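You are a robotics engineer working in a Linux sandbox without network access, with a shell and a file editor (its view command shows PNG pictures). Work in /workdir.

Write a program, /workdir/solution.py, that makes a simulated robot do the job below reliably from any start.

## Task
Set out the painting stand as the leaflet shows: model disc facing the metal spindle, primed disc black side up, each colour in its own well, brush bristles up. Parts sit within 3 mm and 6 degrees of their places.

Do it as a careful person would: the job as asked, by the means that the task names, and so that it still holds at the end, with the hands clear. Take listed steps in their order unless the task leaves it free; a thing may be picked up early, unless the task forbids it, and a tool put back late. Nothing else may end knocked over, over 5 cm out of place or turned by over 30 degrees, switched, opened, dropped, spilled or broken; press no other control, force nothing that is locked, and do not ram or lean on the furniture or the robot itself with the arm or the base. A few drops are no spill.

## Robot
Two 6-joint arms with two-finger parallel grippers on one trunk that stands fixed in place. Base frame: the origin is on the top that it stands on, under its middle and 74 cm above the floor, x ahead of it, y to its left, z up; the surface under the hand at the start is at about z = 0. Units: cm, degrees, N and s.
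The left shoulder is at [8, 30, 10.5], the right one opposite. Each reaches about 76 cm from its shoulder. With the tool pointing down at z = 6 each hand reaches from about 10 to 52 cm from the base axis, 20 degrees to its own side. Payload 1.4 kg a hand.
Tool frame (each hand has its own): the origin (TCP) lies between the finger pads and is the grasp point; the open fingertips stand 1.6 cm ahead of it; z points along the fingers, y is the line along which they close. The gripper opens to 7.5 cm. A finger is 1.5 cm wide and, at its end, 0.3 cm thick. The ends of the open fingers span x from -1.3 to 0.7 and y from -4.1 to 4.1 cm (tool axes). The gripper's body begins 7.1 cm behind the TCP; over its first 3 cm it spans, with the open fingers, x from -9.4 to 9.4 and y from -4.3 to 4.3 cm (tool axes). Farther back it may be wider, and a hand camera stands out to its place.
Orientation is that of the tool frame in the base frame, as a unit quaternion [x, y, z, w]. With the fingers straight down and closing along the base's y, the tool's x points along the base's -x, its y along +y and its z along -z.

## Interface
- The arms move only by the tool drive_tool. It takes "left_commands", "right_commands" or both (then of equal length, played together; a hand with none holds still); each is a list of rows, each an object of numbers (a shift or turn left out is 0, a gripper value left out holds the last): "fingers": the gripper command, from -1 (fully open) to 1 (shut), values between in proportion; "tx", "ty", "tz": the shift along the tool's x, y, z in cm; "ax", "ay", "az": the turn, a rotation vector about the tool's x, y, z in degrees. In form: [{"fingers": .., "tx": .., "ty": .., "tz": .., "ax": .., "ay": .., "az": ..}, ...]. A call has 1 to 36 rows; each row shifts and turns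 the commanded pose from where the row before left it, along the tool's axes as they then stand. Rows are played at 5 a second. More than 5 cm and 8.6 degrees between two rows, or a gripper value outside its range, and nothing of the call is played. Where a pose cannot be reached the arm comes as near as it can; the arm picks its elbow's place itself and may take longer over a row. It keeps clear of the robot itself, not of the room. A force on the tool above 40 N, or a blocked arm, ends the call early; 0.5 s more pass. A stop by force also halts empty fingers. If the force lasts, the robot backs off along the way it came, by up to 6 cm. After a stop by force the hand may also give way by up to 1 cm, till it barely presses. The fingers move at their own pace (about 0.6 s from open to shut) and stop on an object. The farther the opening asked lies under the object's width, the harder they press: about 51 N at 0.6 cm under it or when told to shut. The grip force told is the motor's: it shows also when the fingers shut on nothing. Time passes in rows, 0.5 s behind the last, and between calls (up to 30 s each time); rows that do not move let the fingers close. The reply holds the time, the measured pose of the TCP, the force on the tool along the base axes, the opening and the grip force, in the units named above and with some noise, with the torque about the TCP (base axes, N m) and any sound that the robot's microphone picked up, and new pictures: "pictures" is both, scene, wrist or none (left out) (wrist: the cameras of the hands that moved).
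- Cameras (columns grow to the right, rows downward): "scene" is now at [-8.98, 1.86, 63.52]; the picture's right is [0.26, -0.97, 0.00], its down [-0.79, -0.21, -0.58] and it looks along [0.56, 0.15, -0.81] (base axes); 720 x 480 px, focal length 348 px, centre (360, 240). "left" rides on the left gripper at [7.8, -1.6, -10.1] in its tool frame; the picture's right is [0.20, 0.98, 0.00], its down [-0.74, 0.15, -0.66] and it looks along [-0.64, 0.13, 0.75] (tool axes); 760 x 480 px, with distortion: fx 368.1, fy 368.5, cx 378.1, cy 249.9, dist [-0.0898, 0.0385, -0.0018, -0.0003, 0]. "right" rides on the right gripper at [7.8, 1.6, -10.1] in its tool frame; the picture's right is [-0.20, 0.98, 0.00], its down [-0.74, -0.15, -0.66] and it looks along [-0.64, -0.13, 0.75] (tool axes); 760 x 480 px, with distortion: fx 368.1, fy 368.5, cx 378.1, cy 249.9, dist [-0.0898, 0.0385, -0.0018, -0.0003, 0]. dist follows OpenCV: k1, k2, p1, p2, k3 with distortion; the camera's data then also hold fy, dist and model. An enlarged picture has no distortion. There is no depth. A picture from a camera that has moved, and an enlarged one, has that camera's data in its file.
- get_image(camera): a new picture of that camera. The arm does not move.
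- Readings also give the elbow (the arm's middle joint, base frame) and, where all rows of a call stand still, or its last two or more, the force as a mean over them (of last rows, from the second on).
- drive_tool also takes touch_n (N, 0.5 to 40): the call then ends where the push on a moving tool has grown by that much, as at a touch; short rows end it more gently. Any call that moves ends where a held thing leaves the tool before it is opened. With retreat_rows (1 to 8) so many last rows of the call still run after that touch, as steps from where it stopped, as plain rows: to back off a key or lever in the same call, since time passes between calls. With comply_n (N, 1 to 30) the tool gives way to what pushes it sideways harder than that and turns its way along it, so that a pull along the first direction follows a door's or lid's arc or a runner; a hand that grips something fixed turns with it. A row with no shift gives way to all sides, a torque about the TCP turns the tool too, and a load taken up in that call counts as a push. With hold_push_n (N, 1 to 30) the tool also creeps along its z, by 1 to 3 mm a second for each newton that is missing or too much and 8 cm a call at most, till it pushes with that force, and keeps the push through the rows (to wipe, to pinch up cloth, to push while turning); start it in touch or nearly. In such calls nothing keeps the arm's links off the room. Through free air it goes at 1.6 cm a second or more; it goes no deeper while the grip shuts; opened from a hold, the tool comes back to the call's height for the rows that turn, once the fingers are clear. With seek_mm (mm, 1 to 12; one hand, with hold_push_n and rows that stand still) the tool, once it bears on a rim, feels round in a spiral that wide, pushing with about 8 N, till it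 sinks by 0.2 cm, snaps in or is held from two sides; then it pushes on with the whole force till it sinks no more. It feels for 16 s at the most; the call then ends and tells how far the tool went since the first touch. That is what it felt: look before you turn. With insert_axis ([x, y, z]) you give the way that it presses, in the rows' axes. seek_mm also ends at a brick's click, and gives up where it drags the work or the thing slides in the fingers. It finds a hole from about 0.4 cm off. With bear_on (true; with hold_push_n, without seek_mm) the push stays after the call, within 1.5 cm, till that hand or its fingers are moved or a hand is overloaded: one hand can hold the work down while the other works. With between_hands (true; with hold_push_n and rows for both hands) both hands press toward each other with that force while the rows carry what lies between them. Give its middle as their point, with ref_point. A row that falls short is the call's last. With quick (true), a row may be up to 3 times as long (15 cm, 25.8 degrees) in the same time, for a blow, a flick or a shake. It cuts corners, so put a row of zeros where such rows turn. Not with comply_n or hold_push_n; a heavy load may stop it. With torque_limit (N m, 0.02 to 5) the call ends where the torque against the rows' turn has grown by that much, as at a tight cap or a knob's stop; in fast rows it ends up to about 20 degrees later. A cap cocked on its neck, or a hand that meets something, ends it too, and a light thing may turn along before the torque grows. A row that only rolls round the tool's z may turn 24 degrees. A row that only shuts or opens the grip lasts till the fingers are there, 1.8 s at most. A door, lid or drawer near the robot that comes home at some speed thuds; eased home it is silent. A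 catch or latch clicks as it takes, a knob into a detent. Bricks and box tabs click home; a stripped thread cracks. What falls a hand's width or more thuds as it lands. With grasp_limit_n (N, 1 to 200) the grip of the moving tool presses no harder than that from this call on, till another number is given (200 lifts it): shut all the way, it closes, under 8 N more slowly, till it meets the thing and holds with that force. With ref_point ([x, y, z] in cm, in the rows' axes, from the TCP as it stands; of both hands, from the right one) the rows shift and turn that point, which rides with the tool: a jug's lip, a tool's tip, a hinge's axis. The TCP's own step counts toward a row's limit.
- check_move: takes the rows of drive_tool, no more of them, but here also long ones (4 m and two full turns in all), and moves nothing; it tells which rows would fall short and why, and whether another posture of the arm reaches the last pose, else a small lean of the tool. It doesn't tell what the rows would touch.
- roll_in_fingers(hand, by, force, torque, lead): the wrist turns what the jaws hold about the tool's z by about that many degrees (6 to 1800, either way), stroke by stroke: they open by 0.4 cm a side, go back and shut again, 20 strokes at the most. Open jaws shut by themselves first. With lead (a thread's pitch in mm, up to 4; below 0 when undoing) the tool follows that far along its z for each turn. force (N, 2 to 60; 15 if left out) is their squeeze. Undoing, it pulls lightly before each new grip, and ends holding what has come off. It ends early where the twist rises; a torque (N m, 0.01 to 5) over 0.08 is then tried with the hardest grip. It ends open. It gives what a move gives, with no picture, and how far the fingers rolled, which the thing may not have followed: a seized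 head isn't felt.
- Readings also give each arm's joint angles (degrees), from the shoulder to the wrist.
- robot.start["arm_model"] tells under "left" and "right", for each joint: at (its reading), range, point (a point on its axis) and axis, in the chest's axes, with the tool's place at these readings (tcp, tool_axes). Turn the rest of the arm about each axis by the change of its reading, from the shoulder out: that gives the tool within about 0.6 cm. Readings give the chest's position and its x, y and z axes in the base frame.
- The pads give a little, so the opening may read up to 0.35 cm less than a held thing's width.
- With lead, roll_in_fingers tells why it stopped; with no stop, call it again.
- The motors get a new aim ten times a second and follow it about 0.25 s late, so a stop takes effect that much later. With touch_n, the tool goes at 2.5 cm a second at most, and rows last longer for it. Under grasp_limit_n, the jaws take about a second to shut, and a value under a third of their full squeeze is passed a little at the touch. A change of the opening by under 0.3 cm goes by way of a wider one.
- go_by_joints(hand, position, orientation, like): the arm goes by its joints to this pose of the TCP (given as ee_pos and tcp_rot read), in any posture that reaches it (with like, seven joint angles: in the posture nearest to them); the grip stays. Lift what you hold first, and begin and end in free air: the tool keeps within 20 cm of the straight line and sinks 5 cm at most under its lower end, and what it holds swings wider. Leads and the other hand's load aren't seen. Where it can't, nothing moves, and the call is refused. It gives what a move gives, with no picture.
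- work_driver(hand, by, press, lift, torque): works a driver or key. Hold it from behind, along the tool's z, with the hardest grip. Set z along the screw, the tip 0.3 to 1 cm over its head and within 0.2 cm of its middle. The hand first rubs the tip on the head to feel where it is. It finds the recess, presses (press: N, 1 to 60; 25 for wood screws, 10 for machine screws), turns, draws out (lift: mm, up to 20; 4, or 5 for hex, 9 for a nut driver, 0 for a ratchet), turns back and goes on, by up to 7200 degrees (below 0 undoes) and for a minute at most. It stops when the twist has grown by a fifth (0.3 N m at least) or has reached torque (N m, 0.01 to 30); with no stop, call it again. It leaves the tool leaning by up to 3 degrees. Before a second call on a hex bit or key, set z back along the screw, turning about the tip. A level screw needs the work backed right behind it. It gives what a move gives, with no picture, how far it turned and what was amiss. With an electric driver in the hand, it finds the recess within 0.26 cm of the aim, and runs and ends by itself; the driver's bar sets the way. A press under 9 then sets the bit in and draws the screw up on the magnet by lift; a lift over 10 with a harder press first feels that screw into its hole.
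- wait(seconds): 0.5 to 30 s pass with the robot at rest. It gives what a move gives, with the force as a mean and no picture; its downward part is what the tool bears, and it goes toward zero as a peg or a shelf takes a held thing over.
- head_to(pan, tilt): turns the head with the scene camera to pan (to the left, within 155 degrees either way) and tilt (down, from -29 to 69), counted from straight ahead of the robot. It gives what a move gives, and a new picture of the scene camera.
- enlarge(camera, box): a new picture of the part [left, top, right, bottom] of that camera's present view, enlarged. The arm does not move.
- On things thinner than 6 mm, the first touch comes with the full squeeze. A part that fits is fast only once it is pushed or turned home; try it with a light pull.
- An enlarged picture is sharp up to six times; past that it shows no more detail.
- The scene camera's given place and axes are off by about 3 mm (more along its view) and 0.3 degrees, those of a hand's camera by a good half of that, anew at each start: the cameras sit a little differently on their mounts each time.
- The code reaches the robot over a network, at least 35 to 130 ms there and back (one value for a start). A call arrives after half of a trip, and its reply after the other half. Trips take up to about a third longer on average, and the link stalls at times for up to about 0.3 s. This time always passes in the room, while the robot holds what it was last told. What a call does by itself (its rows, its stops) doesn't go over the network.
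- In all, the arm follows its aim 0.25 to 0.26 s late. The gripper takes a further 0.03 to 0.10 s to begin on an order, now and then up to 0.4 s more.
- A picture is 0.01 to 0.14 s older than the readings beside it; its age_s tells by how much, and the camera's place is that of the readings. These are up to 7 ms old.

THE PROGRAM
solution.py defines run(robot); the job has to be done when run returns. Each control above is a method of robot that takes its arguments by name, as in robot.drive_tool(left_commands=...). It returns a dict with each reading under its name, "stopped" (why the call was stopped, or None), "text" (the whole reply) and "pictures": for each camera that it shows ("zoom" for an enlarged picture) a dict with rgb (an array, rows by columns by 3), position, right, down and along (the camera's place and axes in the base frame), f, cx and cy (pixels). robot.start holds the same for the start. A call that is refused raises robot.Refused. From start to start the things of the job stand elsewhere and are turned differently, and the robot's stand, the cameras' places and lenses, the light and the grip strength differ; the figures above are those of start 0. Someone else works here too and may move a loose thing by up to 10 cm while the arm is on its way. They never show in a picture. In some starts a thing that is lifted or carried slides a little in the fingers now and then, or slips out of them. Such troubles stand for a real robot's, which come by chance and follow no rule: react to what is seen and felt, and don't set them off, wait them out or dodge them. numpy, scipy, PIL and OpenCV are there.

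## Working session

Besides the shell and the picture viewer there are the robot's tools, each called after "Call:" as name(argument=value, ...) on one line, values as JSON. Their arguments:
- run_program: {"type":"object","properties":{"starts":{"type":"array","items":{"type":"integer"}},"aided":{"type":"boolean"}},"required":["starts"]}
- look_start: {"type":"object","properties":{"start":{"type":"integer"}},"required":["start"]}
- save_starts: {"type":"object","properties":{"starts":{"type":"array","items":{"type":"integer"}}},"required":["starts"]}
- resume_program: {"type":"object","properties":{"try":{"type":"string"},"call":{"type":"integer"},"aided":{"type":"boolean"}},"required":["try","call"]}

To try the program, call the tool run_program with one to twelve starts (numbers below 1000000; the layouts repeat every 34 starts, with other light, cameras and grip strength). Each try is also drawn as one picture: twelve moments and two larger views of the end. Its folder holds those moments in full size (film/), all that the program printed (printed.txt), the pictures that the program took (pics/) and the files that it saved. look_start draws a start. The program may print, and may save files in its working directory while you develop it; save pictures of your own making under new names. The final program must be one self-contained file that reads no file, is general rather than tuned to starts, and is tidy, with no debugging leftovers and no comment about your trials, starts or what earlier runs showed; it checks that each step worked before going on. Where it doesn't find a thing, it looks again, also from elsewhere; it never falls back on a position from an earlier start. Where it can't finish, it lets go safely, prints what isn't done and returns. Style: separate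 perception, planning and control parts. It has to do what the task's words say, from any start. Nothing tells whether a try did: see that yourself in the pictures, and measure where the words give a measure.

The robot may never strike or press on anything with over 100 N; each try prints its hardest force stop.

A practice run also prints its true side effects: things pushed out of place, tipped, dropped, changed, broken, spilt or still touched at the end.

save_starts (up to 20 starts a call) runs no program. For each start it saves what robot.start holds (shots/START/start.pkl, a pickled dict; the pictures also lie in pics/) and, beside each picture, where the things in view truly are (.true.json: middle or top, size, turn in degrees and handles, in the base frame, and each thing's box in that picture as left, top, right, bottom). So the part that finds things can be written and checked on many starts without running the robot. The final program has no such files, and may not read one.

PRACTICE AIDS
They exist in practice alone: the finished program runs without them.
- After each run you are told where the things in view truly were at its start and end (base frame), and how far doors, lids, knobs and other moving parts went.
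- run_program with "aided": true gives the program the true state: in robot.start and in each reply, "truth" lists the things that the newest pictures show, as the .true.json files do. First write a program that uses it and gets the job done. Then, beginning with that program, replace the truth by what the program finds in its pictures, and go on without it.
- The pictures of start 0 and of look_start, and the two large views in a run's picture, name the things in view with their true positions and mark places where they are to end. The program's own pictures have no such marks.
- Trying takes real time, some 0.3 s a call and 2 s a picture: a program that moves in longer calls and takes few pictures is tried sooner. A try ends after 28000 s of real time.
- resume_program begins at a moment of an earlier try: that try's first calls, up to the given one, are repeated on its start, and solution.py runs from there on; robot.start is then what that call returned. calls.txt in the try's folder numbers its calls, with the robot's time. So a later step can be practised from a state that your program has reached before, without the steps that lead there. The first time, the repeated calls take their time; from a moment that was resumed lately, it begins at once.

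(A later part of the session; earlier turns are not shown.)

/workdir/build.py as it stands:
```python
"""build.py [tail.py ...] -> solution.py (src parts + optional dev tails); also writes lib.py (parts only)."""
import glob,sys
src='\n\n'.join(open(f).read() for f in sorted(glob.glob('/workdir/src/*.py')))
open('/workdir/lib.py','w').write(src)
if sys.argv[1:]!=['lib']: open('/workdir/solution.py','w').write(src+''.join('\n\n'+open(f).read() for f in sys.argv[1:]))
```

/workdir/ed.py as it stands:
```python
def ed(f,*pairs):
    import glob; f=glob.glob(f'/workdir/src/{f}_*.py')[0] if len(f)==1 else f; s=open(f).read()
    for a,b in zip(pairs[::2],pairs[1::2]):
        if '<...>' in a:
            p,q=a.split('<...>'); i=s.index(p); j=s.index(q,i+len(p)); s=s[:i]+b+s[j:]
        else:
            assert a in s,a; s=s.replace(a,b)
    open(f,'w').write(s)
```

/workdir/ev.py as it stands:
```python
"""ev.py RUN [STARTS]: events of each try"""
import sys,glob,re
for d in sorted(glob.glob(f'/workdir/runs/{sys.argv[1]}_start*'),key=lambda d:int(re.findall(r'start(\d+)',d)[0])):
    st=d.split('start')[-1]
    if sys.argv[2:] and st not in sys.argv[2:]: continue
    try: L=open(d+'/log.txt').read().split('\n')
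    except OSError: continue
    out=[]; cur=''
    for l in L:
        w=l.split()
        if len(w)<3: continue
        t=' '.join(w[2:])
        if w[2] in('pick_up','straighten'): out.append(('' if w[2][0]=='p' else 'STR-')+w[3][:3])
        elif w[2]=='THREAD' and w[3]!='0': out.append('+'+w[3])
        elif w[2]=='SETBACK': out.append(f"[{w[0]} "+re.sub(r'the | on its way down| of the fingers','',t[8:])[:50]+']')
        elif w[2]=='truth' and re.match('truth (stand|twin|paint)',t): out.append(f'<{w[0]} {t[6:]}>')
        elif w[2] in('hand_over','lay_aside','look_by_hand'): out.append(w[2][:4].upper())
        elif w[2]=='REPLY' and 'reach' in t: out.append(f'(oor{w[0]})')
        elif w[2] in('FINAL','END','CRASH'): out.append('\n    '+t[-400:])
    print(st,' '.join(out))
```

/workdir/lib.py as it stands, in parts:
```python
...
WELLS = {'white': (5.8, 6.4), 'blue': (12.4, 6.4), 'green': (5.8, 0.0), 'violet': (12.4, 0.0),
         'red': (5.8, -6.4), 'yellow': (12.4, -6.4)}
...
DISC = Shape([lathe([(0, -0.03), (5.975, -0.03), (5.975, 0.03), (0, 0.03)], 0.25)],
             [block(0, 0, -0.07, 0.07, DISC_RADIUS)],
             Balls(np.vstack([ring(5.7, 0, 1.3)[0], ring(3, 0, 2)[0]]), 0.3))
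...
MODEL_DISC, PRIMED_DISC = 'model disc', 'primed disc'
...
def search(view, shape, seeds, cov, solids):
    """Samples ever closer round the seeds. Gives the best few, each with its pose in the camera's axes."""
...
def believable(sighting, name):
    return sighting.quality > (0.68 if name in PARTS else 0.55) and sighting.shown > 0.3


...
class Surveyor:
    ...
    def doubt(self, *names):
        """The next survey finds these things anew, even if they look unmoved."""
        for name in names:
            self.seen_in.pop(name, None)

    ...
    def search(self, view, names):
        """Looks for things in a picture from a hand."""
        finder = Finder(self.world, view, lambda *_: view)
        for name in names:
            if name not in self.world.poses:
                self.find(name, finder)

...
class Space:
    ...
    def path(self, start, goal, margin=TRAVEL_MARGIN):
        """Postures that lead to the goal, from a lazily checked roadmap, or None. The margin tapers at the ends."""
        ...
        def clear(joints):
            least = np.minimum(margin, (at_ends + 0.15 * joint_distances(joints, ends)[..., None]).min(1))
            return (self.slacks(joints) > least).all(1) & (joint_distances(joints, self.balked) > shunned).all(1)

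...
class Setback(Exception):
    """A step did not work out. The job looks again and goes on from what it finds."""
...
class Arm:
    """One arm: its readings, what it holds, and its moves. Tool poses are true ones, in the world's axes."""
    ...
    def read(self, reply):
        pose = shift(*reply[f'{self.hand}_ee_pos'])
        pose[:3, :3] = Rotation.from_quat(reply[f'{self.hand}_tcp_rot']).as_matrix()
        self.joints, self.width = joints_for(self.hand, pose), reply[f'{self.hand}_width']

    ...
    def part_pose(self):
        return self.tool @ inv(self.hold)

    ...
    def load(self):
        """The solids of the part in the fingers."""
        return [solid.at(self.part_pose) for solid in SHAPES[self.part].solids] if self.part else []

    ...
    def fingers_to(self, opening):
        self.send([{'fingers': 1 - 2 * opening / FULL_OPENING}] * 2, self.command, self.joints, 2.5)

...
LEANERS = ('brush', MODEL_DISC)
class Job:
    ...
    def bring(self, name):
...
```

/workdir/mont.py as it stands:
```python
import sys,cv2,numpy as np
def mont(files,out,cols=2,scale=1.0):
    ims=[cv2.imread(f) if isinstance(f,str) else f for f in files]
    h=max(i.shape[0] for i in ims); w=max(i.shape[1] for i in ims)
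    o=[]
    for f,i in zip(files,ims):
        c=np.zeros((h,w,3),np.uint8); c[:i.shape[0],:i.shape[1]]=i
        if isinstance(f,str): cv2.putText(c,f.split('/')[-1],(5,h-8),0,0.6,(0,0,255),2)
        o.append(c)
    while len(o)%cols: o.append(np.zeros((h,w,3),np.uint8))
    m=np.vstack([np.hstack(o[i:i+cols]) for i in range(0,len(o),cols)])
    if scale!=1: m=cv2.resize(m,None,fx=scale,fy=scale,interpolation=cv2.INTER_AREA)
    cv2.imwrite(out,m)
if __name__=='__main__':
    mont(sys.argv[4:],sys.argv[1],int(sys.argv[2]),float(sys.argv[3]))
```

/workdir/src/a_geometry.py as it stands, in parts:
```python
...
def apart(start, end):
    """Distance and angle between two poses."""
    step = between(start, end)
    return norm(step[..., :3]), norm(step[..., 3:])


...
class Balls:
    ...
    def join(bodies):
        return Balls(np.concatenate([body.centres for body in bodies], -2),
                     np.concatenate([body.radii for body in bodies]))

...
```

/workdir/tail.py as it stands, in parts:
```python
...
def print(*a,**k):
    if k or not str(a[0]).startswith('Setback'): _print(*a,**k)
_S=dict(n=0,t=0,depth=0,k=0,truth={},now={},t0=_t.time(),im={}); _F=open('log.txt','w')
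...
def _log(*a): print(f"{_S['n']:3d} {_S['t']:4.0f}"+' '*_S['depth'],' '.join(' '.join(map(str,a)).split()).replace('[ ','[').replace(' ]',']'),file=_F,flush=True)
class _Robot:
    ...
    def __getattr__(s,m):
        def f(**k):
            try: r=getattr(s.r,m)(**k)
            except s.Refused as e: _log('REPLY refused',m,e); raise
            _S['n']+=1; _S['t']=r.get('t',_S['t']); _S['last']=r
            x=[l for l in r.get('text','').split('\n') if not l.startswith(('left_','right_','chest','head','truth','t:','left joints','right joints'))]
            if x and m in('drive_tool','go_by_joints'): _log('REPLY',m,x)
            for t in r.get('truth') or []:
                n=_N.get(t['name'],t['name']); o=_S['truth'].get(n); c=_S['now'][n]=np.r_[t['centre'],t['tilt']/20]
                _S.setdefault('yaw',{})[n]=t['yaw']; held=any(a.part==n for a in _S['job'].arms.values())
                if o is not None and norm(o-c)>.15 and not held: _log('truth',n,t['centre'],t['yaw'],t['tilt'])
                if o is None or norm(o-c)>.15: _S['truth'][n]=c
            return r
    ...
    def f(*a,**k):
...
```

View /workdir/v/m.png

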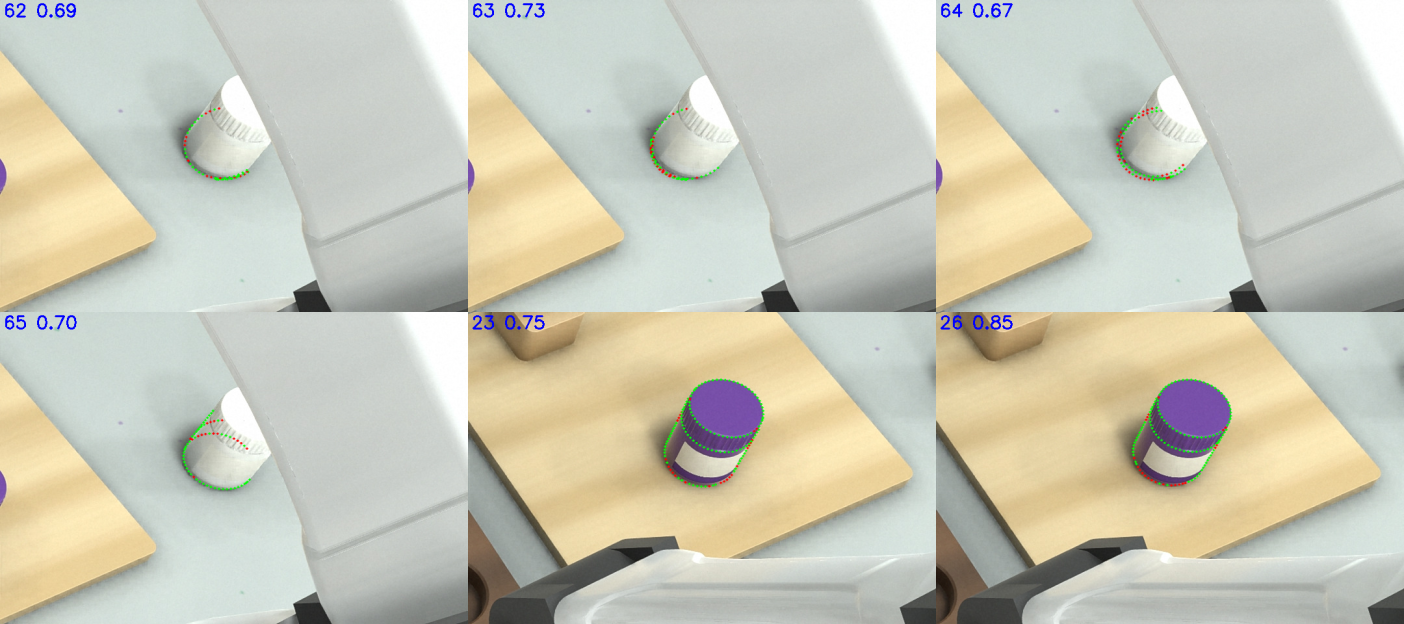

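```bash
cd /workdir && export OMP_NUM_THREADS=1 && grep -h "REPLY" runs/013_start92/log.txt | cut -c1-300 | head -5; grep -h -o "REPLY.*" runs/01[234]_start*/log.txt | sed 's/[0-9.-]\+/N/g' | cut -c1-220 | sort | uniq -c | sort -rn | head -12
cat > a18.py <<'E'
import glob,re,numpy as np
R=[]
for d in sorted(glob.glob('runs/01[34]_start*/log.txt')):
    L=open(d).read()
    if 'FINAL' not in L: continue
    o=[np.array(re.findall(r'find -> %s .* off \[(.*?)\]'%n,L)[-1].split(),float) for n in('model disc','brush','primed disc')]
    print(d[14:17],*o,re.search(r'FINAL (mod \S+)',L)[1])
E
python3 a18.py
```

```text
274  500    REPLY drive_tool ['stopped in row 6 (right hand): the held thing left the tool; the commanded pose is now the measured one']
      2 REPLY drive_tool ['right hand out of reach, approached as far as the arm can: row N (row N: the arm would meet the other arm; short by N cm and N degrees)']
      1 REPLY drive_tool ['stopped in row N (right hand): the held thing left the tool; the commanded pose is now the measured one']
      1 REPLY drive_tool ['left hand out of reach, approached as far as the arm can: row N (row N: the arm would meet the other arm; short by N cm and N degrees)']
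      1 REPLY drive_tool ['heard: thud', 'stopped in row N (right hand): the held thing left the tool; the commanded pose is now the measured one']
73/ [0.13 0.   0.04] [-0.03  0.02  0.  ] [-0.04 -0.04  0.04] mod 0.10/90
74/ [ 0.1  -0.01  0.03] [ 0.03 -0.05 -0.  ] [ 0.04 -0.04  0.03] mod 0.15/90
75/ [ 0.16  0.02 -0.  ] [ 0.02 -0.02 -0.  ] [-0.02 -0.02  0.04] mod 0.10/90
81/ [0.15 0.01 0.07] [ 0.01 -0.03 -0.01] [-0.03 -0.05  0.03] mod 0.18/90
82/ [-0.16  0.01  0.03] [-0.05  0.03  0.  ] [-0.02  0.02  0.05] mod 0.21/91
89/ [ 0.09 -0.    0.07] [0.03 0.04 0.  ] [0.02 0.01 0.03] mod 0.15/90
92/ [0.13 0.01 0.07] [ 0.02 -0.04  0.  ] [0.05 0.01 0.05] mod 0.18/90
103 [ 0.15  0.01 -0.01] [ 0.    0.03 -0.  ] [-0.03 -0.01  0.04] mod 0.10/90
105 [ 0.14  0.   -0.05] [0.06 0.04 0.01] [ 0.01 -0.02  0.04] mod 0.14/90
110 [0.15 0.01 0.05] [-0.01  0.03  0.  ] [-0.01  0.    0.04] mod 0.10/90
111 [ 0.04  0.01 -0.06] [-0.02  0.   -0.  ] [ 0.02 -0.08  0.03] mod 0.17/90
112 [0.15 0.   0.04] [-0.03  0.01  0.  ] [ 0.01 -0.08  0.02] mod 0.23/90
113 [ 0.07  0.01 -0.01] [-0.   -0.02 -0.  ] [-0.03 -0.06  0.03] mod 0.20/90
114 [0.16 0.01 0.13] [ 0.18  0.1  -0.01] [-0.03 -0.05  0.04] mod 0.18/91
118 [-0.2  -0.   -0.05] [ 0.01 -0.    0.  ] [0.01 0.05 0.03] mod 0.24/90
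122 [0.13 0.01 0.03] [-0.02  0.02 -0.  ] [-0.05  0.01  0.04] mod 0.10/90
134 [0.09 0.   0.12] [-0.   -0.02  0.01] [-0.01  0.02  0.05] mod 0.08/91
```

```bash
cd /workdir && ls runs/002_start1/pics | head -40; ls v | head -40
```

```text
000_left.json
000_left.png
000_right.json
000_right.png
000_scene.json
000_scene.png
a.png
b.png
holder.png
left.png
m.png
m2.png
right.png
sheet0.png
sheet18.png
sheet27.png
sheet9.png
t3.txt
w54.png
white.png
```

```bash
cd /workdir && export OMP_NUM_THREADS=1 && ls runs/002_start1 runs/007_start35 | head -30; python3 - <<'E'
from dev import *
L=pickle.load(open('runs/007_start35/log.pkl','rb'))
print(type(L),len(L),[ (e[0] if isinstance(e,tuple) else e.get('tag')) for e in L])
E
```

```text
runs/002_start1:
pics

runs/007_start35:
calls.txt
film
film.png
log.pkl
pics
printed.txt
solution.py
<class 'list'> 20 ['up', 'high', 'park', 'up', 'high', 'park', 'scene', 'painting stand', 'model flower disc', 'primed black disc', 'white paint jar', 'blue paint jar', 'green paint jar', 'violet paint jar', 'red paint jar', 'yellow paint jar', 'blue flat brush', 'painting stand leaflet', 'paint jar board', 'twin disc holder']
```

```bash
cd /workdir && export OMP_NUM_THREADS=1 && python3 - <<'E'
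from dev import *
L=pickle.load(open('runs/007_start35/log.pkl','rb'))
e=[e for e in L if e['tag']=='painting stand leaflet'][0]
p=e.get('pictures',e); print(e.keys())
p=list(p.values())[0] if 'rgb' not in p else p
cv2.imwrite('v/m.png',cv2.resize(p['rgb'][:,:,::-1],None,fx=1.8,fy=1.8,interpolation=cv2.INTER_CUBIC))
E
```

```text
dict_keys(['tag', 'r'])Traceback (most recent call last):
  File "<stdin>", line 6, in <module>
TypeError: string indices must be integers, not 'str'
```

View /workdir/v/m.png

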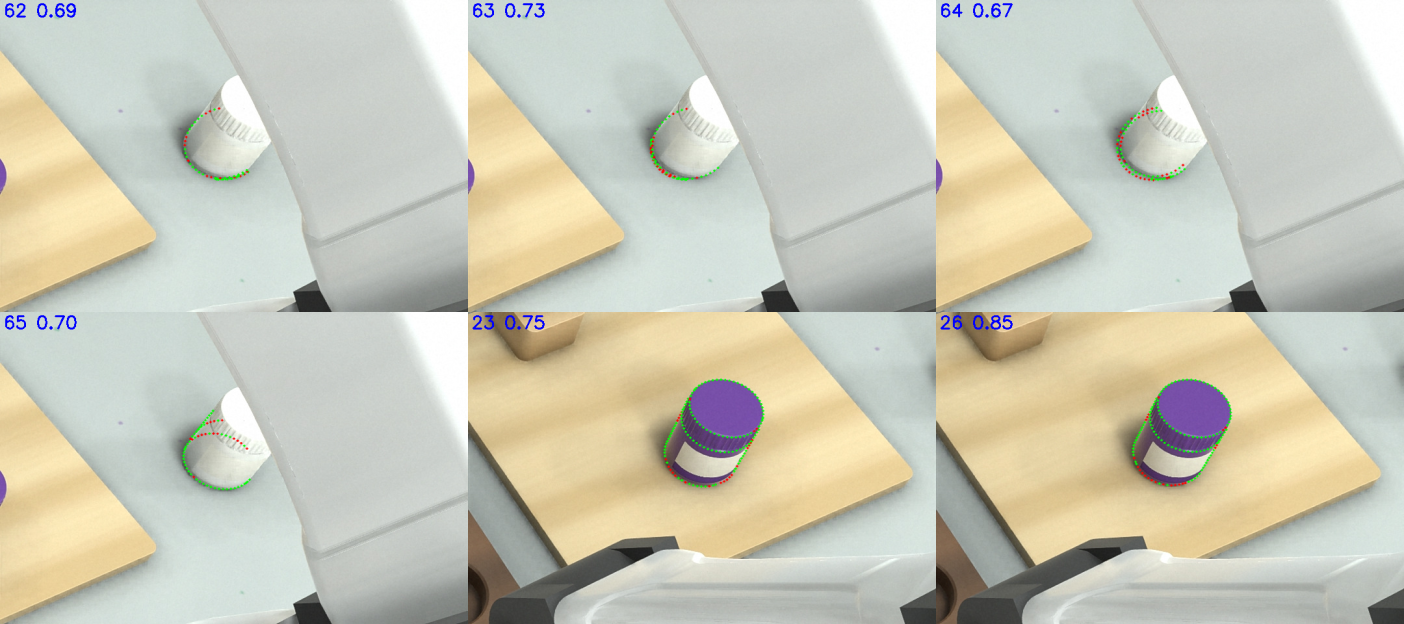

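```bash
cd /workdir && export OMP_NUM_THREADS=1 && python3 - <<'E'
from dev import *
L=pickle.load(open('runs/007_start35/log.pkl','rb'))
e=[e for e in L if e['tag']=='painting stand leaflet'][0]
p=e['r']['pictures']['zoom']
cv2.imwrite('v/leaf.png',cv2.resize(p['rgb'][:,:,::-1],None,fx=1.5,fy=1.5,interpolation=cv2.INTER_CUBIC)); print('ok')
E
```

```text
ok
```

View /workdir/v/leaf.png

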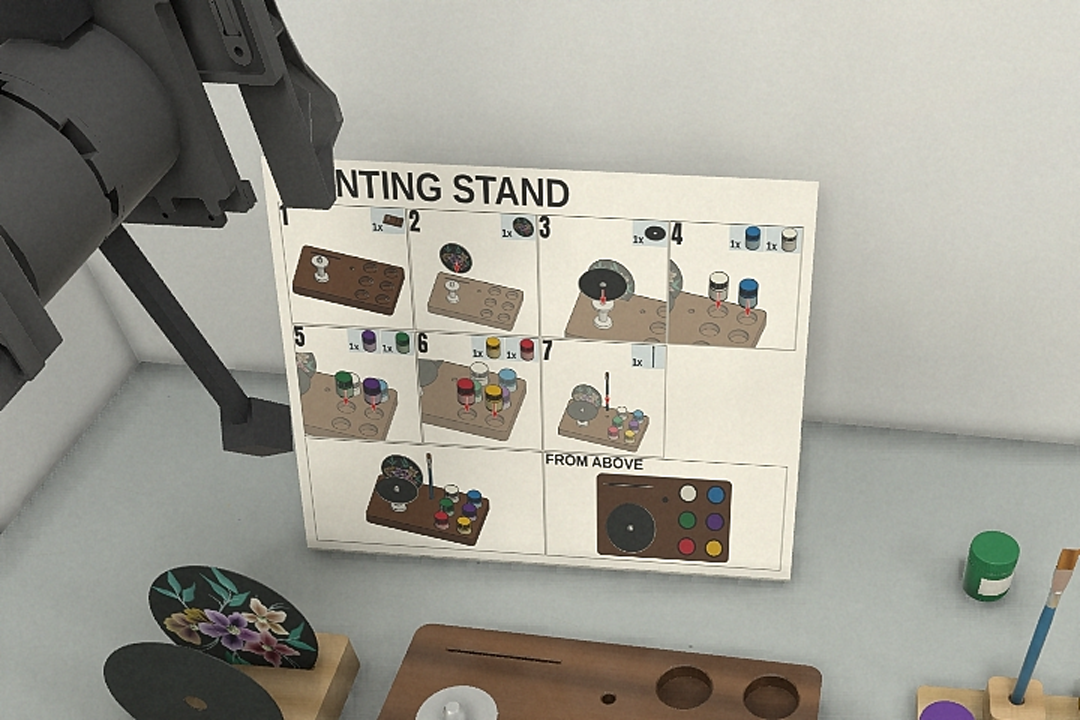

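```bash
cd /workdir && export OMP_NUM_THREADS=1 && python3 - <<'E'
from ed import ed
ed('c','''    """The poses of the things that are not in a hand: of those found, and the last ones of those missed."""
''','''    """The poses of the things that are not in a hand: of those found, and the last ones of those missed.
    Refuted poses are those at which a hand has looked in vain."""
''',
"self.poses, self.missed, self.room = {}, {}, None","self.poses, self.missed, self.refuted, self.room = {}, {}, [], None")
ed('e',"if believable(sighting, name) and (shape is DISC","if self.convinces(sighting, name) and (shape is DISC",
"if believable(sighting, name) and self.has_its","if self.convinces(sighting, name) and self.has_its",
"    def expectations(self, name):",'''    def convinces(self, sighting, name):
        """Where a hand has looked in vain, only a clear sighting counts."""
        refuted = any(apart(pose, sighting.pose)[0] < 1.5 for pose in self.world.refuted)
        return believable(sighting, name) and sighting.quality > 0.8 * refuted

    def expectations(self, name):''')
ed('h',"""        if not believable(sighting, name):
""","""        if not believable(sighting, name):
            self.world.refuted.append(pose)
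""",
"""    def bring(self, name):
""","""    def bring(self, name):
        self.world.refuted.clear()
""",
"""                self.surveyor.doubt(*LEANERS)
""","""                self.world.refuted.clear()
                self.surveyor.doubt(*LEANERS)
""")
E
cat > drop.py <<'E'
# dev only: opens the fingers in mid-travel once for some parts
_of=Arm.follow; _D={}
def _follow(a,path):
    if 'rng' not in _D:
        r=_D['rng']=np.random.default_rng(int(abs(a.robot.start['pictures']['scene']['position'][0])*1e4))
        _D['todo']={[MODEL_DISC,PRIMED_DISC][r.integers(2)],'brush',*r.choice(list(WELLS),2,replace=False)}
    if a.part in _D['todo']:
        _D['todo'].discard(a.part)
        fine=np.vstack([np.linspace(p,q,50) for p,q in zip([a.joints,*path],path)]); k=int(len(fine)*_D['rng'].uniform(.03,.8))
        _of(a,np.array([*path[:k//50],fine[k]])); lost=a.part; _log('SETBACK DROP',lost,a.part_pose[:3,3].round()); a.part=None
        a.fingers_to(a.handling.opening); a.fingers_to(0); e=Setback('dropped'); e.told=1; raise e
    _of(a,path)
Arm.follow=_follow
E
python3 build.py tail.py drop.py && python3 -c "import solution" ; rm -f log.txt locs.pkl
```

```text
(no output)
```

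Call:
run_program(starts=[117,119,120,121,124,127,128,129], aided=true)

```text
start 117: the program ran to its end; ended at 869 s after 455 calls; force stops 0; side effects: none; picture: runs/015_start117/film.png
truly, at the start (base frame, cm): painting stand middle [27.3, 9.0, 4.9], turned -90.0 degrees; model flower disc middle [30.4, 38.9, 7.0], turned -86.0 degrees; primed black disc middle [23.4, 38.4, 7.0], turned -86.0 degrees; white paint jar middle [20.7, -22.4, 3.2], turned -60.0 degrees; blue paint jar middle [22.0, -36.4, 2.3], turned 81.0 degrees; green paint jar middle [32.9, -28.7, 3.2], turned -92.0 degrees; violet paint jar middle [30.1, -39.0, 2.3], turned 21.0 degrees; red paint jar middle [12.4, -8.3, 2.3], turned -53.0 degrees; yellow paint jar middle [11.8, -20.4, 2.3], turned 94.0 degrees; blue flat brush middle [35.4, -17.9, 9.9], turned -90.0 degrees; painting stand leaflet middle [51.0, 16.5, 13.3], turned -88.0 degrees; paint jar board middle [27.6, -21.5, 1.8], turned -90.0 degrees; twin disc holder middle [26.6, 38.6, 1.6], turned -86.0 degrees; brush box middle [22.0, -67.3, 1.0], turned 1.0 degrees
truly, at the end (base frame, cm): painting stand middle [27.3, 9.0, 4.9], turned -90.0 degrees; model flower disc middle [32.0, 35.0, 3.3], turned -90.0 degrees; primed black disc middle [24.5, 16.8, 8.6], turned -46.0 degrees; white paint jar middle [33.7, 3.2, 3.7], turned -90.0 degrees; blue paint jar middle [33.7, -3.3, 3.7], turned -121.0 degrees; green paint jar middle [27.4, 3.2, 3.7], turned 45.0 degrees; violet paint jar middle [27.3, -3.5, 3.7], turned 51.0 degrees; red paint jar middle [20.8, 3.2, 3.7], turned 68.0 degrees; yellow paint jar middle [20.8, -3.4, 3.7], turned 49.0 degrees; blue flat brush middle [30.5, -1.6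, 3.2], turned 4.0 degrees; painting stand leaflet middle [51.0, 16.5, 13.3], turned -88.0 degrees; twin disc holder middle [26.6, 38.6, 1.6], turned -86.0 degrees; paint jar board middle [27.6, -21.5, 1.8], turned -90.0 degrees
Not in place: model disc, brush

start 119: the program ran to its end; ended at 3093 s after 1655 calls; force stops 0; side effects: none; picture: runs/015_start119/film.png
truly, at the start (base frame, cm): painting stand middle [32.1, 15.7, 4.9], turned -90.0 degrees; model flower disc middle [34.7, 43.3, 7.0], turned -72.0 degrees; primed black disc middle [28.1, 41.2, 7.0], turned -72.0 degrees; white paint jar middle [32.4, -32.9, 2.3], turned -135.0 degrees; blue paint jar middle [24.0, -10.0, 3.2], turned 22.0 degrees; green paint jar middle [28.2, -16.7, 3.2], turned -84.0 degrees; violet paint jar middle [50.0, -9.8, 2.3], turned -166.0 degrees; red paint jar middle [18.0, 4.1, 2.3], turned -117.0 degrees; yellow paint jar middle [15.9, -12.6, 2.3], turned 124.0 degrees; blue flat brush middle [40.4, -12.9, 9.9], turned -90.0 degrees; twin disc holder middle [31.1, 42.2, 1.6], turned -72.0 degrees; paint jar board middle [32.6, -16.5, 1.8], turned -90.0 degrees; painting stand leaflet middle [57.6, 19.2, 13.3], turned -82.0 degrees; brush box middle [27.0, -62.3, 1.0], turned 1.0 degrees
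truly, at the end (base frame, cm): painting stand middle [32.0, 15.7, 4.9], turned -90.0 degrees; model flower disc middle [41.3, 33.5, 2.2], turned 4.0 degrees; primed black disc middle [29.2, 23.5, 8.6], turned -41.0 degrees; white paint jar middle [38.5, 10.0, 3.7], turned -115.0 degrees; blue paint jar middle [38.5, 3.4, 3.7], turned 52.0 degrees; green paint jar middle [32.1, 9.9, 3.7], turned -100.0 degrees; violet paint jar middle [32.0, 3.4, 3.7], turned -150.0 degrees; red paint jar middle [25.7, 9.9, 3.7], turned 72.0 degrees; yellow paint jar middle [25.7, 3.3, 3.7], turned -170.0 degrees; blue flat brush middle [32.6, -4.7, 2.4], turned 163.0 degrees; painting stand leaflet middle [58.9, 18.2, 13.3], turned -84.0 degrees; twin disc holder middle [31.0, 42.7, 1.6], turned -69.0 degrees; paint jar board middle [32.6, -16.5, 1.8], turned -90.0 degrees
Not in place: model disc, brush

start 120: the program ran to its end; ended at 1757 s after 1396 calls; force stops 0; side effects: none; picture: runs/015_start120/film.png
truly, at the start (base frame, cm): painting stand middle [25.6, 13.4, 4.9], turned -85.0 degrees; model flower disc middle [34.4, 44.5, 7.0], turned -84.0 degrees; primed black disc middle [27.5, 43.7, 7.0], turned -84.0 degrees; white paint jar middle [17.6, -15.3, 2.0], turned -90.0 degrees; blue paint jar middle [39.9, -28.8, 2.8], turned -29.0 degrees; green paint jar middle [40.2, -37.9, 2.3], turned 153.0 degrees; violet paint jar middle [12.9, -23.8, 2.3], turned -164.0 degrees; red paint jar middle [40.9, -3.6, 2.3], turned -69.0 degrees; yellow paint jar middle [40.6, -21.0, 3.2], turned 15.0 degrees; blue flat brush middle [40.4, -12.9, 9.9], turned -90.0 degrees; paint jar board middle [32.6, -16.5, 1.8], turned -90.0 degrees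; painting stand leaflet middle [57.5, 21.3, 13.3], turned -96.0 degrees; twin disc holder middle [30.7, 44.0, 1.6], turned -84.0 degrees; brush box middle [27.0, -62.3, 1.0], turned 1.0 degrees; red tub middle [24.6, -69.7, 1.8], turned -87.0 degrees
truly, at the end (base frame, cm): painting stand middle [25.6, 13.4, 4.9], turned -85.0 degrees; model flower disc middle [44.2, 37.4, 0.9], turned 96.0 degrees; primed black disc middle [32.3, 22.5, 6.9], turned 96.0 degrees; white paint jar middle [32.5, 8.2, 3.7], turned 50.0 degrees; blue paint jar middle [33.1, 1.6, 3.7], turned -80.0 degrees; green paint jar middle [26.1, 7.7, 3.7], turned -157.0 degrees; violet paint jar middle [26.8, 1.1, 3.7], turned 140.0 degrees; red paint jar middle [19.7, 7.2, 3.7], turned -80.0 degrees; yellow paint jar middle [20.3, 0.5, 3.7], turned 35.0 degrees; blue flat brush middle [46.7, -0.3, 0.4], turned -139.0 degrees; painting stand leaflet middle [57.5, 21.3, 13.3], turned -96.0 degrees; twin disc holder middle [30.7, 44.0, 1.6], turned -84.0 degrees; paint jar board middle [32.6, -16.5, 1.8], turned -90.0 degrees
Not in place: primed disc, brush

start 121: the program ran to its end; ended at 903 s after 513 calls; force stops 0; side effects: none; picture: runs/015_start121/film.png
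truly, at the start (base frame, cm): painting stand middle [24.2, -14.0, 4.9], turned -88.0 degrees; model flower disc middle [34.6, 13.6, 7.0], turned -85.0 degrees; primed black disc middle [27.7, 13.0, 7.0], turned -85.0 degrees; white paint jar middle [50.5, -42.8, 2.3], turned 9.0 degrees; blue paint jar middle [27.5, -61.8, 2.3], turned -84.0 degrees; green paint jar middle [32.4, -42.9, 3.2], turned 10.0 degrees; violet paint jar middle [37.7, -56.2, 3.2], turned 55.0 degrees; red paint jar middle [17.2, -36.0, 2.3], turned -152.0 degrees; yellow paint jar middle [18.5, -60.1, 2.3], turned -139.0 degrees; blue flat brush middle [40.4, -42.9, 9.9], turned -90.0 degrees; twin disc holder middle [30.9, 13.2, 1.6], turned -85.0 degrees; paint jar board middle [32.6, -46.5, 1.8], turned -90.0 degrees; brush box middle [27.0, -92.3, 1.0], turned 1.0 degrees; red tub middle [24.6, -99.7, 1.8], turned -87.0 degrees
truly, at the end (base frame, cm): painting stand middle [24.3, -13.9, 4.9], turned -88.0 degrees; model flower disc middle [31.4, -5.3, 6.9], turned -88.0 degrees; primed black disc middle [21.3, -6.1, 8.6], turned -61.0 degrees; white paint jar middle [30.9, -19.4, 3.7], turned 72.0 degrees; blue paint jar middle [31.1, -26.0, 3.7], turned 136.0 degrees; green paint jar middle [24.5, -19.7, 3.7], turned 137.0 degrees; violet paint jar middle [24.7, -26.3, 3.7], turned 101.0 degrees; red paint jar middle [18.2, -19.9, 3.7], turned -75.0 degrees; yellow paint jar middle [18.4, -26.4, 3.7], turned -61.0 degrees; blue flat brush middle [30.9, -33.4, 1.0], turned -5.0 degrees; painting stand leaflet middle [56.1, -12.7, 13.3], turned -91.0 degrees; twin disc holder middle [30.8, 13.2, 1.6], turned -85.0 degrees; paint jar board middle [32.6, -46.5, 1.8], turned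 -90.0 degrees
Not in place: brush

start 124: the program ran to its end; ended at 840 s after 498 calls; force stops 0; side effects: none; picture: runs/015_start124/film.png
truly, at the start (base frame, cm): painting stand middle [32.1, 25.2, 4.9], turned -82.0 degrees; model flower disc middle [34.2, 51.5, 7.0], turned -93.0 degrees; primed black disc middle [27.2, 51.9, 7.0], turned -93.0 degrees; white paint jar middle [45.0, -13.0, 2.7], turned 139.0 degrees; blue paint jar middle [7.9, -11.0, 2.3], turned 137.0 degrees; green paint jar middle [33.2, -21.9, 2.3], turned -80.0 degrees; violet paint jar middle [32.0, -6.3, 3.2], turned 149.0 degrees; red paint jar middle [24.8, 3.3, 3.2], turned 58.0 degrees; yellow paint jar middle [15.1, -15.1, 2.3], turned -27.0 degrees; blue flat brush middle [40.4, -2.9, 9.9], turned -90.0 degrees; painting stand leaflet middle [59.9, 21.4, 13.3], turned -88.0 degrees; twin disc holder middle [30.5, 51.7, 1.6], turned -93.0 degrees; paint jar board middle [32.6, -6.5, 1.8], turned -90.0 degrees; brush box middle [27.0, -52.3, 1.0], turned 1.0 degrees; red tub middle [24.6, -59.7, 1.8], turned -87.0 degrees
truly, at the end (base frame, cm): painting stand middle [32.1, 25.2, 4.9], turned -82.0 degrees; model flower disc middle [38.3, 34.4, 6.9], turned -82.0 degrees; primed black disc middle [32.1, 50.9, 3.3], turned -73.0 degrees; white paint jar middle [39.2, 20.3, 3.7], turned -180.0 degrees; blue paint jar middle [40.3, 13.8, 3.7], turned -140.0 degrees; green paint jar middle [32.9, 19.4, 3.7], turned -87.0 degrees; violet paint jar middle [33.9, 12.9, 3.7], turned -173.0 degrees; red paint jar middle [26.6, 18.6, 3.7], turned 173.0 degrees; yellow paint jar middle [27.6, 12.0, 3.7], turned 42.0 degrees; blue flat brush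 middle [32.9, 6.4, 1.0], turned 120.0 degrees; painting stand leaflet middle [59.9, 21.4, 13.3], turned -88.0 degrees
Not in place: primed disc, brush

start 127: the program ran to its end; ended at 1531 s after 1145 calls; force stops 0; side effects: none; picture: runs/015_start127/film.png
truly, at the start (base frame, cm): painting stand middle [27.1, -17.3, 4.9], turned 91.0 degrees; model flower disc middle [33.9, 12.8, 7.0], turned -101.0 degrees; primed black disc middle [27.1, 14.1, 7.0], turned -101.0 degrees; white paint jar middle [24.3, -39.1, 3.2], turned 112.0 degrees; blue paint jar middle [39.4, -53.2, 3.2], turned 70.0 degrees; green paint jar middle [9.7, -54.4, 2.3], turned 136.0 degrees; violet paint jar middle [39.4, -38.6, 3.2], turned 110.0 degrees; red paint jar middle [49.2, -51.2, 2.3], turned -34.0 degrees; yellow paint jar middle [35.9, -64.8, 2.3], turned -51.0 degrees; blue flat brush middle [40.4, -42.9, 9.9], turned -90.0 degrees; twin disc holder middle [30.3, 13.5, 1.6], turned -101.0 degrees; paint jar board middle [32.6, -46.5, 1.8], turned -90.0 degrees; brush box middle [27.0, -92.3, 1.0], turned 1.0 degrees; painting stand leaflet middle [57.0, -3.8, 13.3], turned -73.0 degrees; red tub middle [24.6, -99.7, 1.8], turned -87.0 degrees
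truly, at the end (base frame, cm): painting stand middle [27.1, -17.3, 4.9], turned 91.0 degrees; model flower disc middle [19.8, -25.6, 6.9], turned 90.0 degrees; primed black disc middle [46.1, 37.2, 0.1], turned 67.0 degrees; white paint jar middle [20.6, -11.6, 3.7], turned -98.0 degrees; blue paint jar middle [20.6, -4.9, 3.7], turned -130.0 degrees; green paint jar middle [26.9, -11.5, 3.7], turned -178.0 degrees; violet paint jar middle [26.9, -4.9, 3.7], turned 156.0 degrees; red paint jar middle [59.5, -29.3, 2.0], turned 86.0 degrees; yellow paint jar middle [33.4, -4.8, 3.7], turned 40.0 degrees; blue flat brush middle [22.5, -16.9, 9.4], turned -84.0 degrees; twin disc holder middle [30.2, 13.5, 1.6], turned -101.0 degrees; paint jar board middle [32.6, -46.5, 1.8], turned -90.0 degrees
Not in place: primed disc, red

start 128: the program ran to its end; ended at 3791 s after 2556 calls; force stops 0; side effects: none; picture: runs/015_start128/film.png
truly, at the start (base frame, cm): painting stand middle [32.1, 23.0, 4.9], turned -90.0 degrees; model flower disc middle [35.4, 52.6, 7.0], turned -94.0 degrees; primed black disc middle [28.4, 53.0, 7.0], turned -94.0 degrees; white paint jar middle [61.9, -6.0, 2.3], turned -33.0 degrees; blue paint jar middle [33.8, -0.7, 3.2], turned -170.0 degrees; green paint jar middle [26.6, 1.8, 3.2], turned 33.0 degrees; violet paint jar middle [12.3, -10.7, 2.3], turned -150.0 degrees; red paint jar middle [16.4, 29.1, 2.3], turned -125.0 degrees; yellow paint jar middle [22.4, -13.1, 3.2], turned 176.0 degrees; blue flat brush middle [40.4, -2.9, 9.9], turned -90.0 degrees; painting stand leaflet middle [57.7, 31.8, 13.3], turned -87.0 degrees; twin disc holder middle [31.7, 52.8, 1.6], turned -94.0 degrees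; paint jar board middle [32.6, -6.5, 1.8], turned -90.0 degrees; brush box middle [27.0, -52.3, 1.0], turned 1.0 degrees; red tub middle [24.6, -59.7, 1.8], turned -87.0 degrees
truly, at the end (base frame, cm): painting stand middle [36.4, 27.6, 4.9], turned -89.0 degrees; model flower disc middle [44.4, 22.5, 2.9], turned 111.0 degrees; primed black disc middle [33.5, 35.3, 8.6], turned -101.0 degrees; white paint jar middle [26.7, -7.4, 3.2], turned -38.0 degrees; blue paint jar middle [31.5, 8.6, 2.0], turned -107.0 degrees; green paint jar middle [36.4, 21.8, 3.7], turned 97.0 degrees; violet paint jar middle [36.6, 15.2, 3.7], turned -104.0 degrees; red paint jar middle [30.2, 21.6, 3.7], turned 72.0 degrees; yellow paint jar middle [30.3, 15.1, 3.7], turned -138.0 degrees; blue flat brush middle [36.4, 6.5, 0.8], turned -67.0 degrees; painting stand leaflet middle [58.1, 31.9, 13.3], turned -86.0 degrees
Not in place: model disc, white, blue, brush

start 129: the program ran to its end; ended at 1214 s after 728 calls; force stops 0; side effects: none; picture: runs/015_start129/film.png
truly, at the start (base frame, cm): painting stand middle [32.3, 24.0, 4.9], turned -90.0 degrees; model flower disc middle [35.3, 52.6, 7.0], turned -95.0 degrees; primed black disc middle [28.3, 53.2, 7.0], turned -95.0 degrees; white paint jar middle [34.2, -2.8, 3.2], turned -113.0 degrees; blue paint jar middle [13.0, -16.5, 2.3], turned 82.0 degrees; green paint jar middle [14.9, 14.9, 2.3], turned -87.0 degrees; violet paint jar middle [13.5, -7.4, 2.3], turned -100.0 degrees; red paint jar middle [16.0, 2.3, 2.3], turned 18.0 degrees; yellow paint jar middle [47.6, -25.9, 2.3], turned -59.0 degrees; blue flat brush middle [40.4, -2.9, 9.9], turned -90.0 degrees; painting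 stand leaflet middle [57.7, 23.8, 13.3], turned -93.0 degrees; twin disc holder middle [31.5, 53.0, 1.6], turned -95.0 degrees; paint jar board middle [32.6, -6.5, 1.8], turned -90.0 degrees; brush box middle [27.0, -52.3, 1.0], turned 1.0 degrees; red tub middle [24.6, -59.7, 1.8], turned -87.0 degrees
truly, at the end (base frame, cm): painting stand middle [32.3, 24.0, 4.9], turned -90.0 degrees; model flower disc middle [39.7, 32.4, 6.9], turned -90.0 degrees; primed black disc middle [29.6, 31.8, 8.6], turned -96.0 degrees; white paint jar middle [38.8, 18.2, 3.7], turned -65.0 degrees; blue paint jar middle [38.8, 11.6, 3.7], turned -173.0 degrees; green paint jar middle [32.3, 18.3, 3.7], turned -57.0 degrees; violet paint jar middle [32.4, 11.7, 3.7], turned -40.0 degrees; red paint jar middle [25.8, 18.2, 3.7], turned 64.0 degrees; yellow paint jar middle [44.6, 1.4, 2.8], turned 32.0 degrees; blue flat brush middle [37.0, 21.1, 3.2], turned 77.0 degrees; painting stand leaflet middle [57.7, 23.8, 13.3], turned -93.0 degrees
Not in place: yellow, brush
```

```bash
cd /workdir; python3 - <<'E'
from ed import ed
ed('ev.py',"    print(st,' '.join(out))","""    s=' '.join(out)
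    if len(s)>900:
        seen={}; o2=[]
        for o in out:
            k=re.sub(r'^[\\[<(a-z]*\\d+','',o); seen[k]=seen.get(k,0)+1
            if seen[k]<=2: o2.append(o)
        s=' '.join(o2)+' REPEATS '+str({k:v for k,v in seen.items() if v>3})
    print(st,s)""")
E
python3 ev.py 015 | grep -v "FINAL" | cut -c1-900
```

```text
117 mod [67 DROP model disc [35. 35. 10.]] mod [76 no hand can bring model disc to its place] pri HAND whi blu [148 DROP blue [44. -22. 16.]] blu gre [188 DROP green [35. -25. 11.]] gre vio red yel bru [315 DROP brush [29. 6. 18.]] LOOK LOOK LOOK LOOK [357 stand or brush is nowhere to be seen] mod [364 no hand can bring model disc to its place] LOOK LOOK LOOK LOOK [403 stand or brush is nowhere to be seen] mod [412 no hand can bring model disc to its place] LOOK LOOK LOOK LOOK [451 stand or brush is nowhere to be seen] 
    END real 1089 cpu 105
119 mod [61 DROP model disc [35. 42. 10.]] LOOK mod HAND LAY_ [131 model disc does not show in fingers] [152 fingers missed model disc] [166 fingers missed model disc] <352 twin disc holder [31.1, 42.4, 1.6] -71.0 0> <380 painting stand leaflet [57.8, 19.2, 13.3] -82.0 0> pri HAND whi blu gre [544 green is not where it was] gre +2 vio red [614 DROP red [23. 7. 9.]] red yel [655 DROP yellow [20. -8. 9.]] yel bru [695 DROP brush [38. 4. 18.]] LOOK bru [737 no hand can bring brush to its place] <914 painting stand leaflet [58.0, 19.2, 13.3] -83.0 0> <949 painting stand leaflet [58.3, 19.3, 13.3] -83.0 0> <1054 twin disc holder [31.0, 42.6, 1.6] -70.0 0> <1158 painting stand leaflet [58.6, 19.3, 13.3] -84.0 0> [1202 no hand can bring brush to its place] <1519 painting stand leaflet [58.7, 18.2, 13.3] -84.0 0> <1588 painting stand leaflet [58.9, 18.2, 13.3] -84.0 0> 
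    END real 3877 cpu 755 REPEATS {'mod': 70, 'LOOK': 13, ' fingers missed model disc]': 68, 'bru': 4}
120 mod [60 DROP model disc [33. 42. 11.]] LOOK mod LOOK pri [188 primed disc is not where it was] pri [235 primed disc is not where it was] [423 no hand can bring primed disc to its place] whi whi blu [514 DROP blue [34. -11. 18.]] blu HAND gre vio (oor642) [643 left arm fell short] vio (oor701) [701 left arm fell short] red [815 DROP red [42. -4. 9.]] red yel bru [937 DROP brush [35. 3. 18.]] bru [1021 no hand can bring brush to its place] [1114 no hand can bring primed disc to its place] [1200 stand or brush is nowhere to be seen] [1378 no hand can bring brush to its place] 
    END real 2763 cpu 504 REPEATS {'LOOK': 18, 'pri': 8, ' primed disc is not where it was]': 5, 'vio': 4}
121 mod pri [90 DROP primed disc [30. -9. 21.]] pri HAND whi blu [198 DROP blue [32. -42. 15.]] blu +1 gre [236 green is not where it was] gre vio red yel [323 DROP yellow [23. -33. 10.]] yel bru [359 DROP brush [33. -26. 12.]] LOOK LOOK LOOK LOOK [402 stand or brush is nowhere to be seen] STR-mod LOOK LOOK LOOK LOOK [463 stand or brush is nowhere to be seen] LOOK LOOK LOOK LOOK [505 stand or brush is nowhere to be seen] 
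    END real 1090 cpu 106
124 mod pri HAND [84 DROP primed disc [36. 52. 13.]] pri [92 no hand can bring primed disc to its place] whi +7 blu gre +4 vio red [228 DROP red [27. 8. 9.]] red +1 yel [273 DROP yellow [16. -15. 8.]] yel bru [311 DROP brush [44. 8. 16.]] LOOK LOOK LOOK LOOK [348 stand or brush is nowhere to be seen] STR-mod STR-mod STR-mod pri [413 no hand can bring primed disc to its place] LOOK LOOK LOOK LOOK bru [446 no hand can bring brush to its place] pri [456 no hand can bring primed disc to its place] LOOK LOOK LOOK LOOK bru [493 no hand can bring brush to its place] 
    END real 1052 cpu 104
127 mod pri [88 DROP primed disc [28. 9. 12.]] <105 painting stand leaflet [58.2, -2.8, 13.3] -77.0 0> LOOK LOOK pri [138 primed disc is not where it was] [193 primed disc is not where it was] HAND LAY_ [302 primed disc does not show in fingers] [352 no hand can bring primed disc to its place] whi blu [409 DROP blue [38. -14. 14.]] [497 stand or blue is nowhere to be seen] gre vio red [631 DROP red [52. -29. 18.]] red [731 no hand can bring red to its place] yel bru [794 DROP brush [34. -22. 15.]] [877 stand or brush is nowhere to be seen] STR-mod STR-mod [939 no hand can bring primed disc to its place] blu [944 blue is not where it was] [999 stand or blue is nowhere to be seen] [1001 no hand can bring red to its place] bru STR-bru STR-bru HAND <1114 painting stand leaflet [58.4, -2.7, 13.3] -77.0 0> [1115 blue slipped out] 
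    END real 2833 cpu 358 REPEATS {'pri': 8, 'LOOK': 17, 'blu': 4, 'red': 4}
128 <21 stand [36.4, 27.5, 4.9] -89.0 0> mod [68 DROP model disc [38. 51. 10.]] LOOK [109 left arm fell short] LOOK [162 left arm fell short] <670 twin disc holder [26.2, 55.7, 1.6] -116.0 0> mod <674 twin disc holder [25.8, 55.9, 2.8] -116.0 10> <675 twin disc holder [25.9, 55.8, 1.6] -116.0 0> [675 a move was refused: row 1 steps farther than a row] [694 no hand can bring model disc to its place] pri HAND +13 whi [777 DROP white [51. 13. 17.]] <778 painting stand leaflet [57.9, 31.9, 13.3] -86.0 0> whi [786 white is not where it was] [793 white is not where it was] [897 white does not go into its place] [938 white does not go into its place] LAY_ (oor1358) blu [1372 DROP blue [34. 4. 10.]] blu [1377 no hand can bring blue to its place] gre +4 vio red yel bru [1505 DROP brush [44. 9. 14.]] [1543 stand or brush is nowhere to be seen] [1550 no hand can bring model disc to its place] [1553
    END real 7790 cpu 736 REPEATS {'mod': 5, 'LOOK': 25, ' left arm fell short]': 14, 'whi': 17, ' white is not where it was]': 6, ' white does not go into its place]': 21, ' left hand does not get to its aim]': 26}
129 mod pri HAND [84 DROP primed disc [29. 53. 11.]] pri HAND whi [136 DROP white [36. 0. 9.]] whi blu (oor170) [171 left arm fell short] blu gre vio red yel [307 DROP yellow [40. 4. 23.]] LOOK LOOK LOOK LOOK [355 stand or yellow is nowhere to be seen] bru [369 DROP brush [44. 19. 19.]] LOOK LOOK LOOK LOOK [430 stand or brush is nowhere to be seen] yel [446 yellow is not where it was] LOOK LOOK LOOK LOOK [510 stand or yellow is nowhere to be seen] LOOK LOOK LOOK LOOK [575 stand or brush is nowhere to be seen] LOOK LOOK LOOK LOOK [650 stand or yellow is nowhere to be seen] LOOK LOOK LOOK LOOK [717 stand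 or brush is nowhere to be seen] 
    END real 1593 cpu 229
```

```bash
cd /workdir && python3 - <<'E'
from ed import ed
ed('tail.py',"""        def f(**k):
""","""        def f(**k):
            if _t.time()-_S['t0']>2400: raise SystemError('dev time cap')
""")
E
python3 build.py && tail -12 solution.py
```

```text
def run(robot):
    job = Job(robot)
    try:
        job.prepare()
        job.set_out()
    except Setback as setback:
        print(f'Stopped: {setback}')
    job.clear_hands()
    undone = [name for name in PARTS if not job.in_place(name)]
    print('Not in place: ' + ', '.join(undone) if undone else 'The stand is set out.')
```

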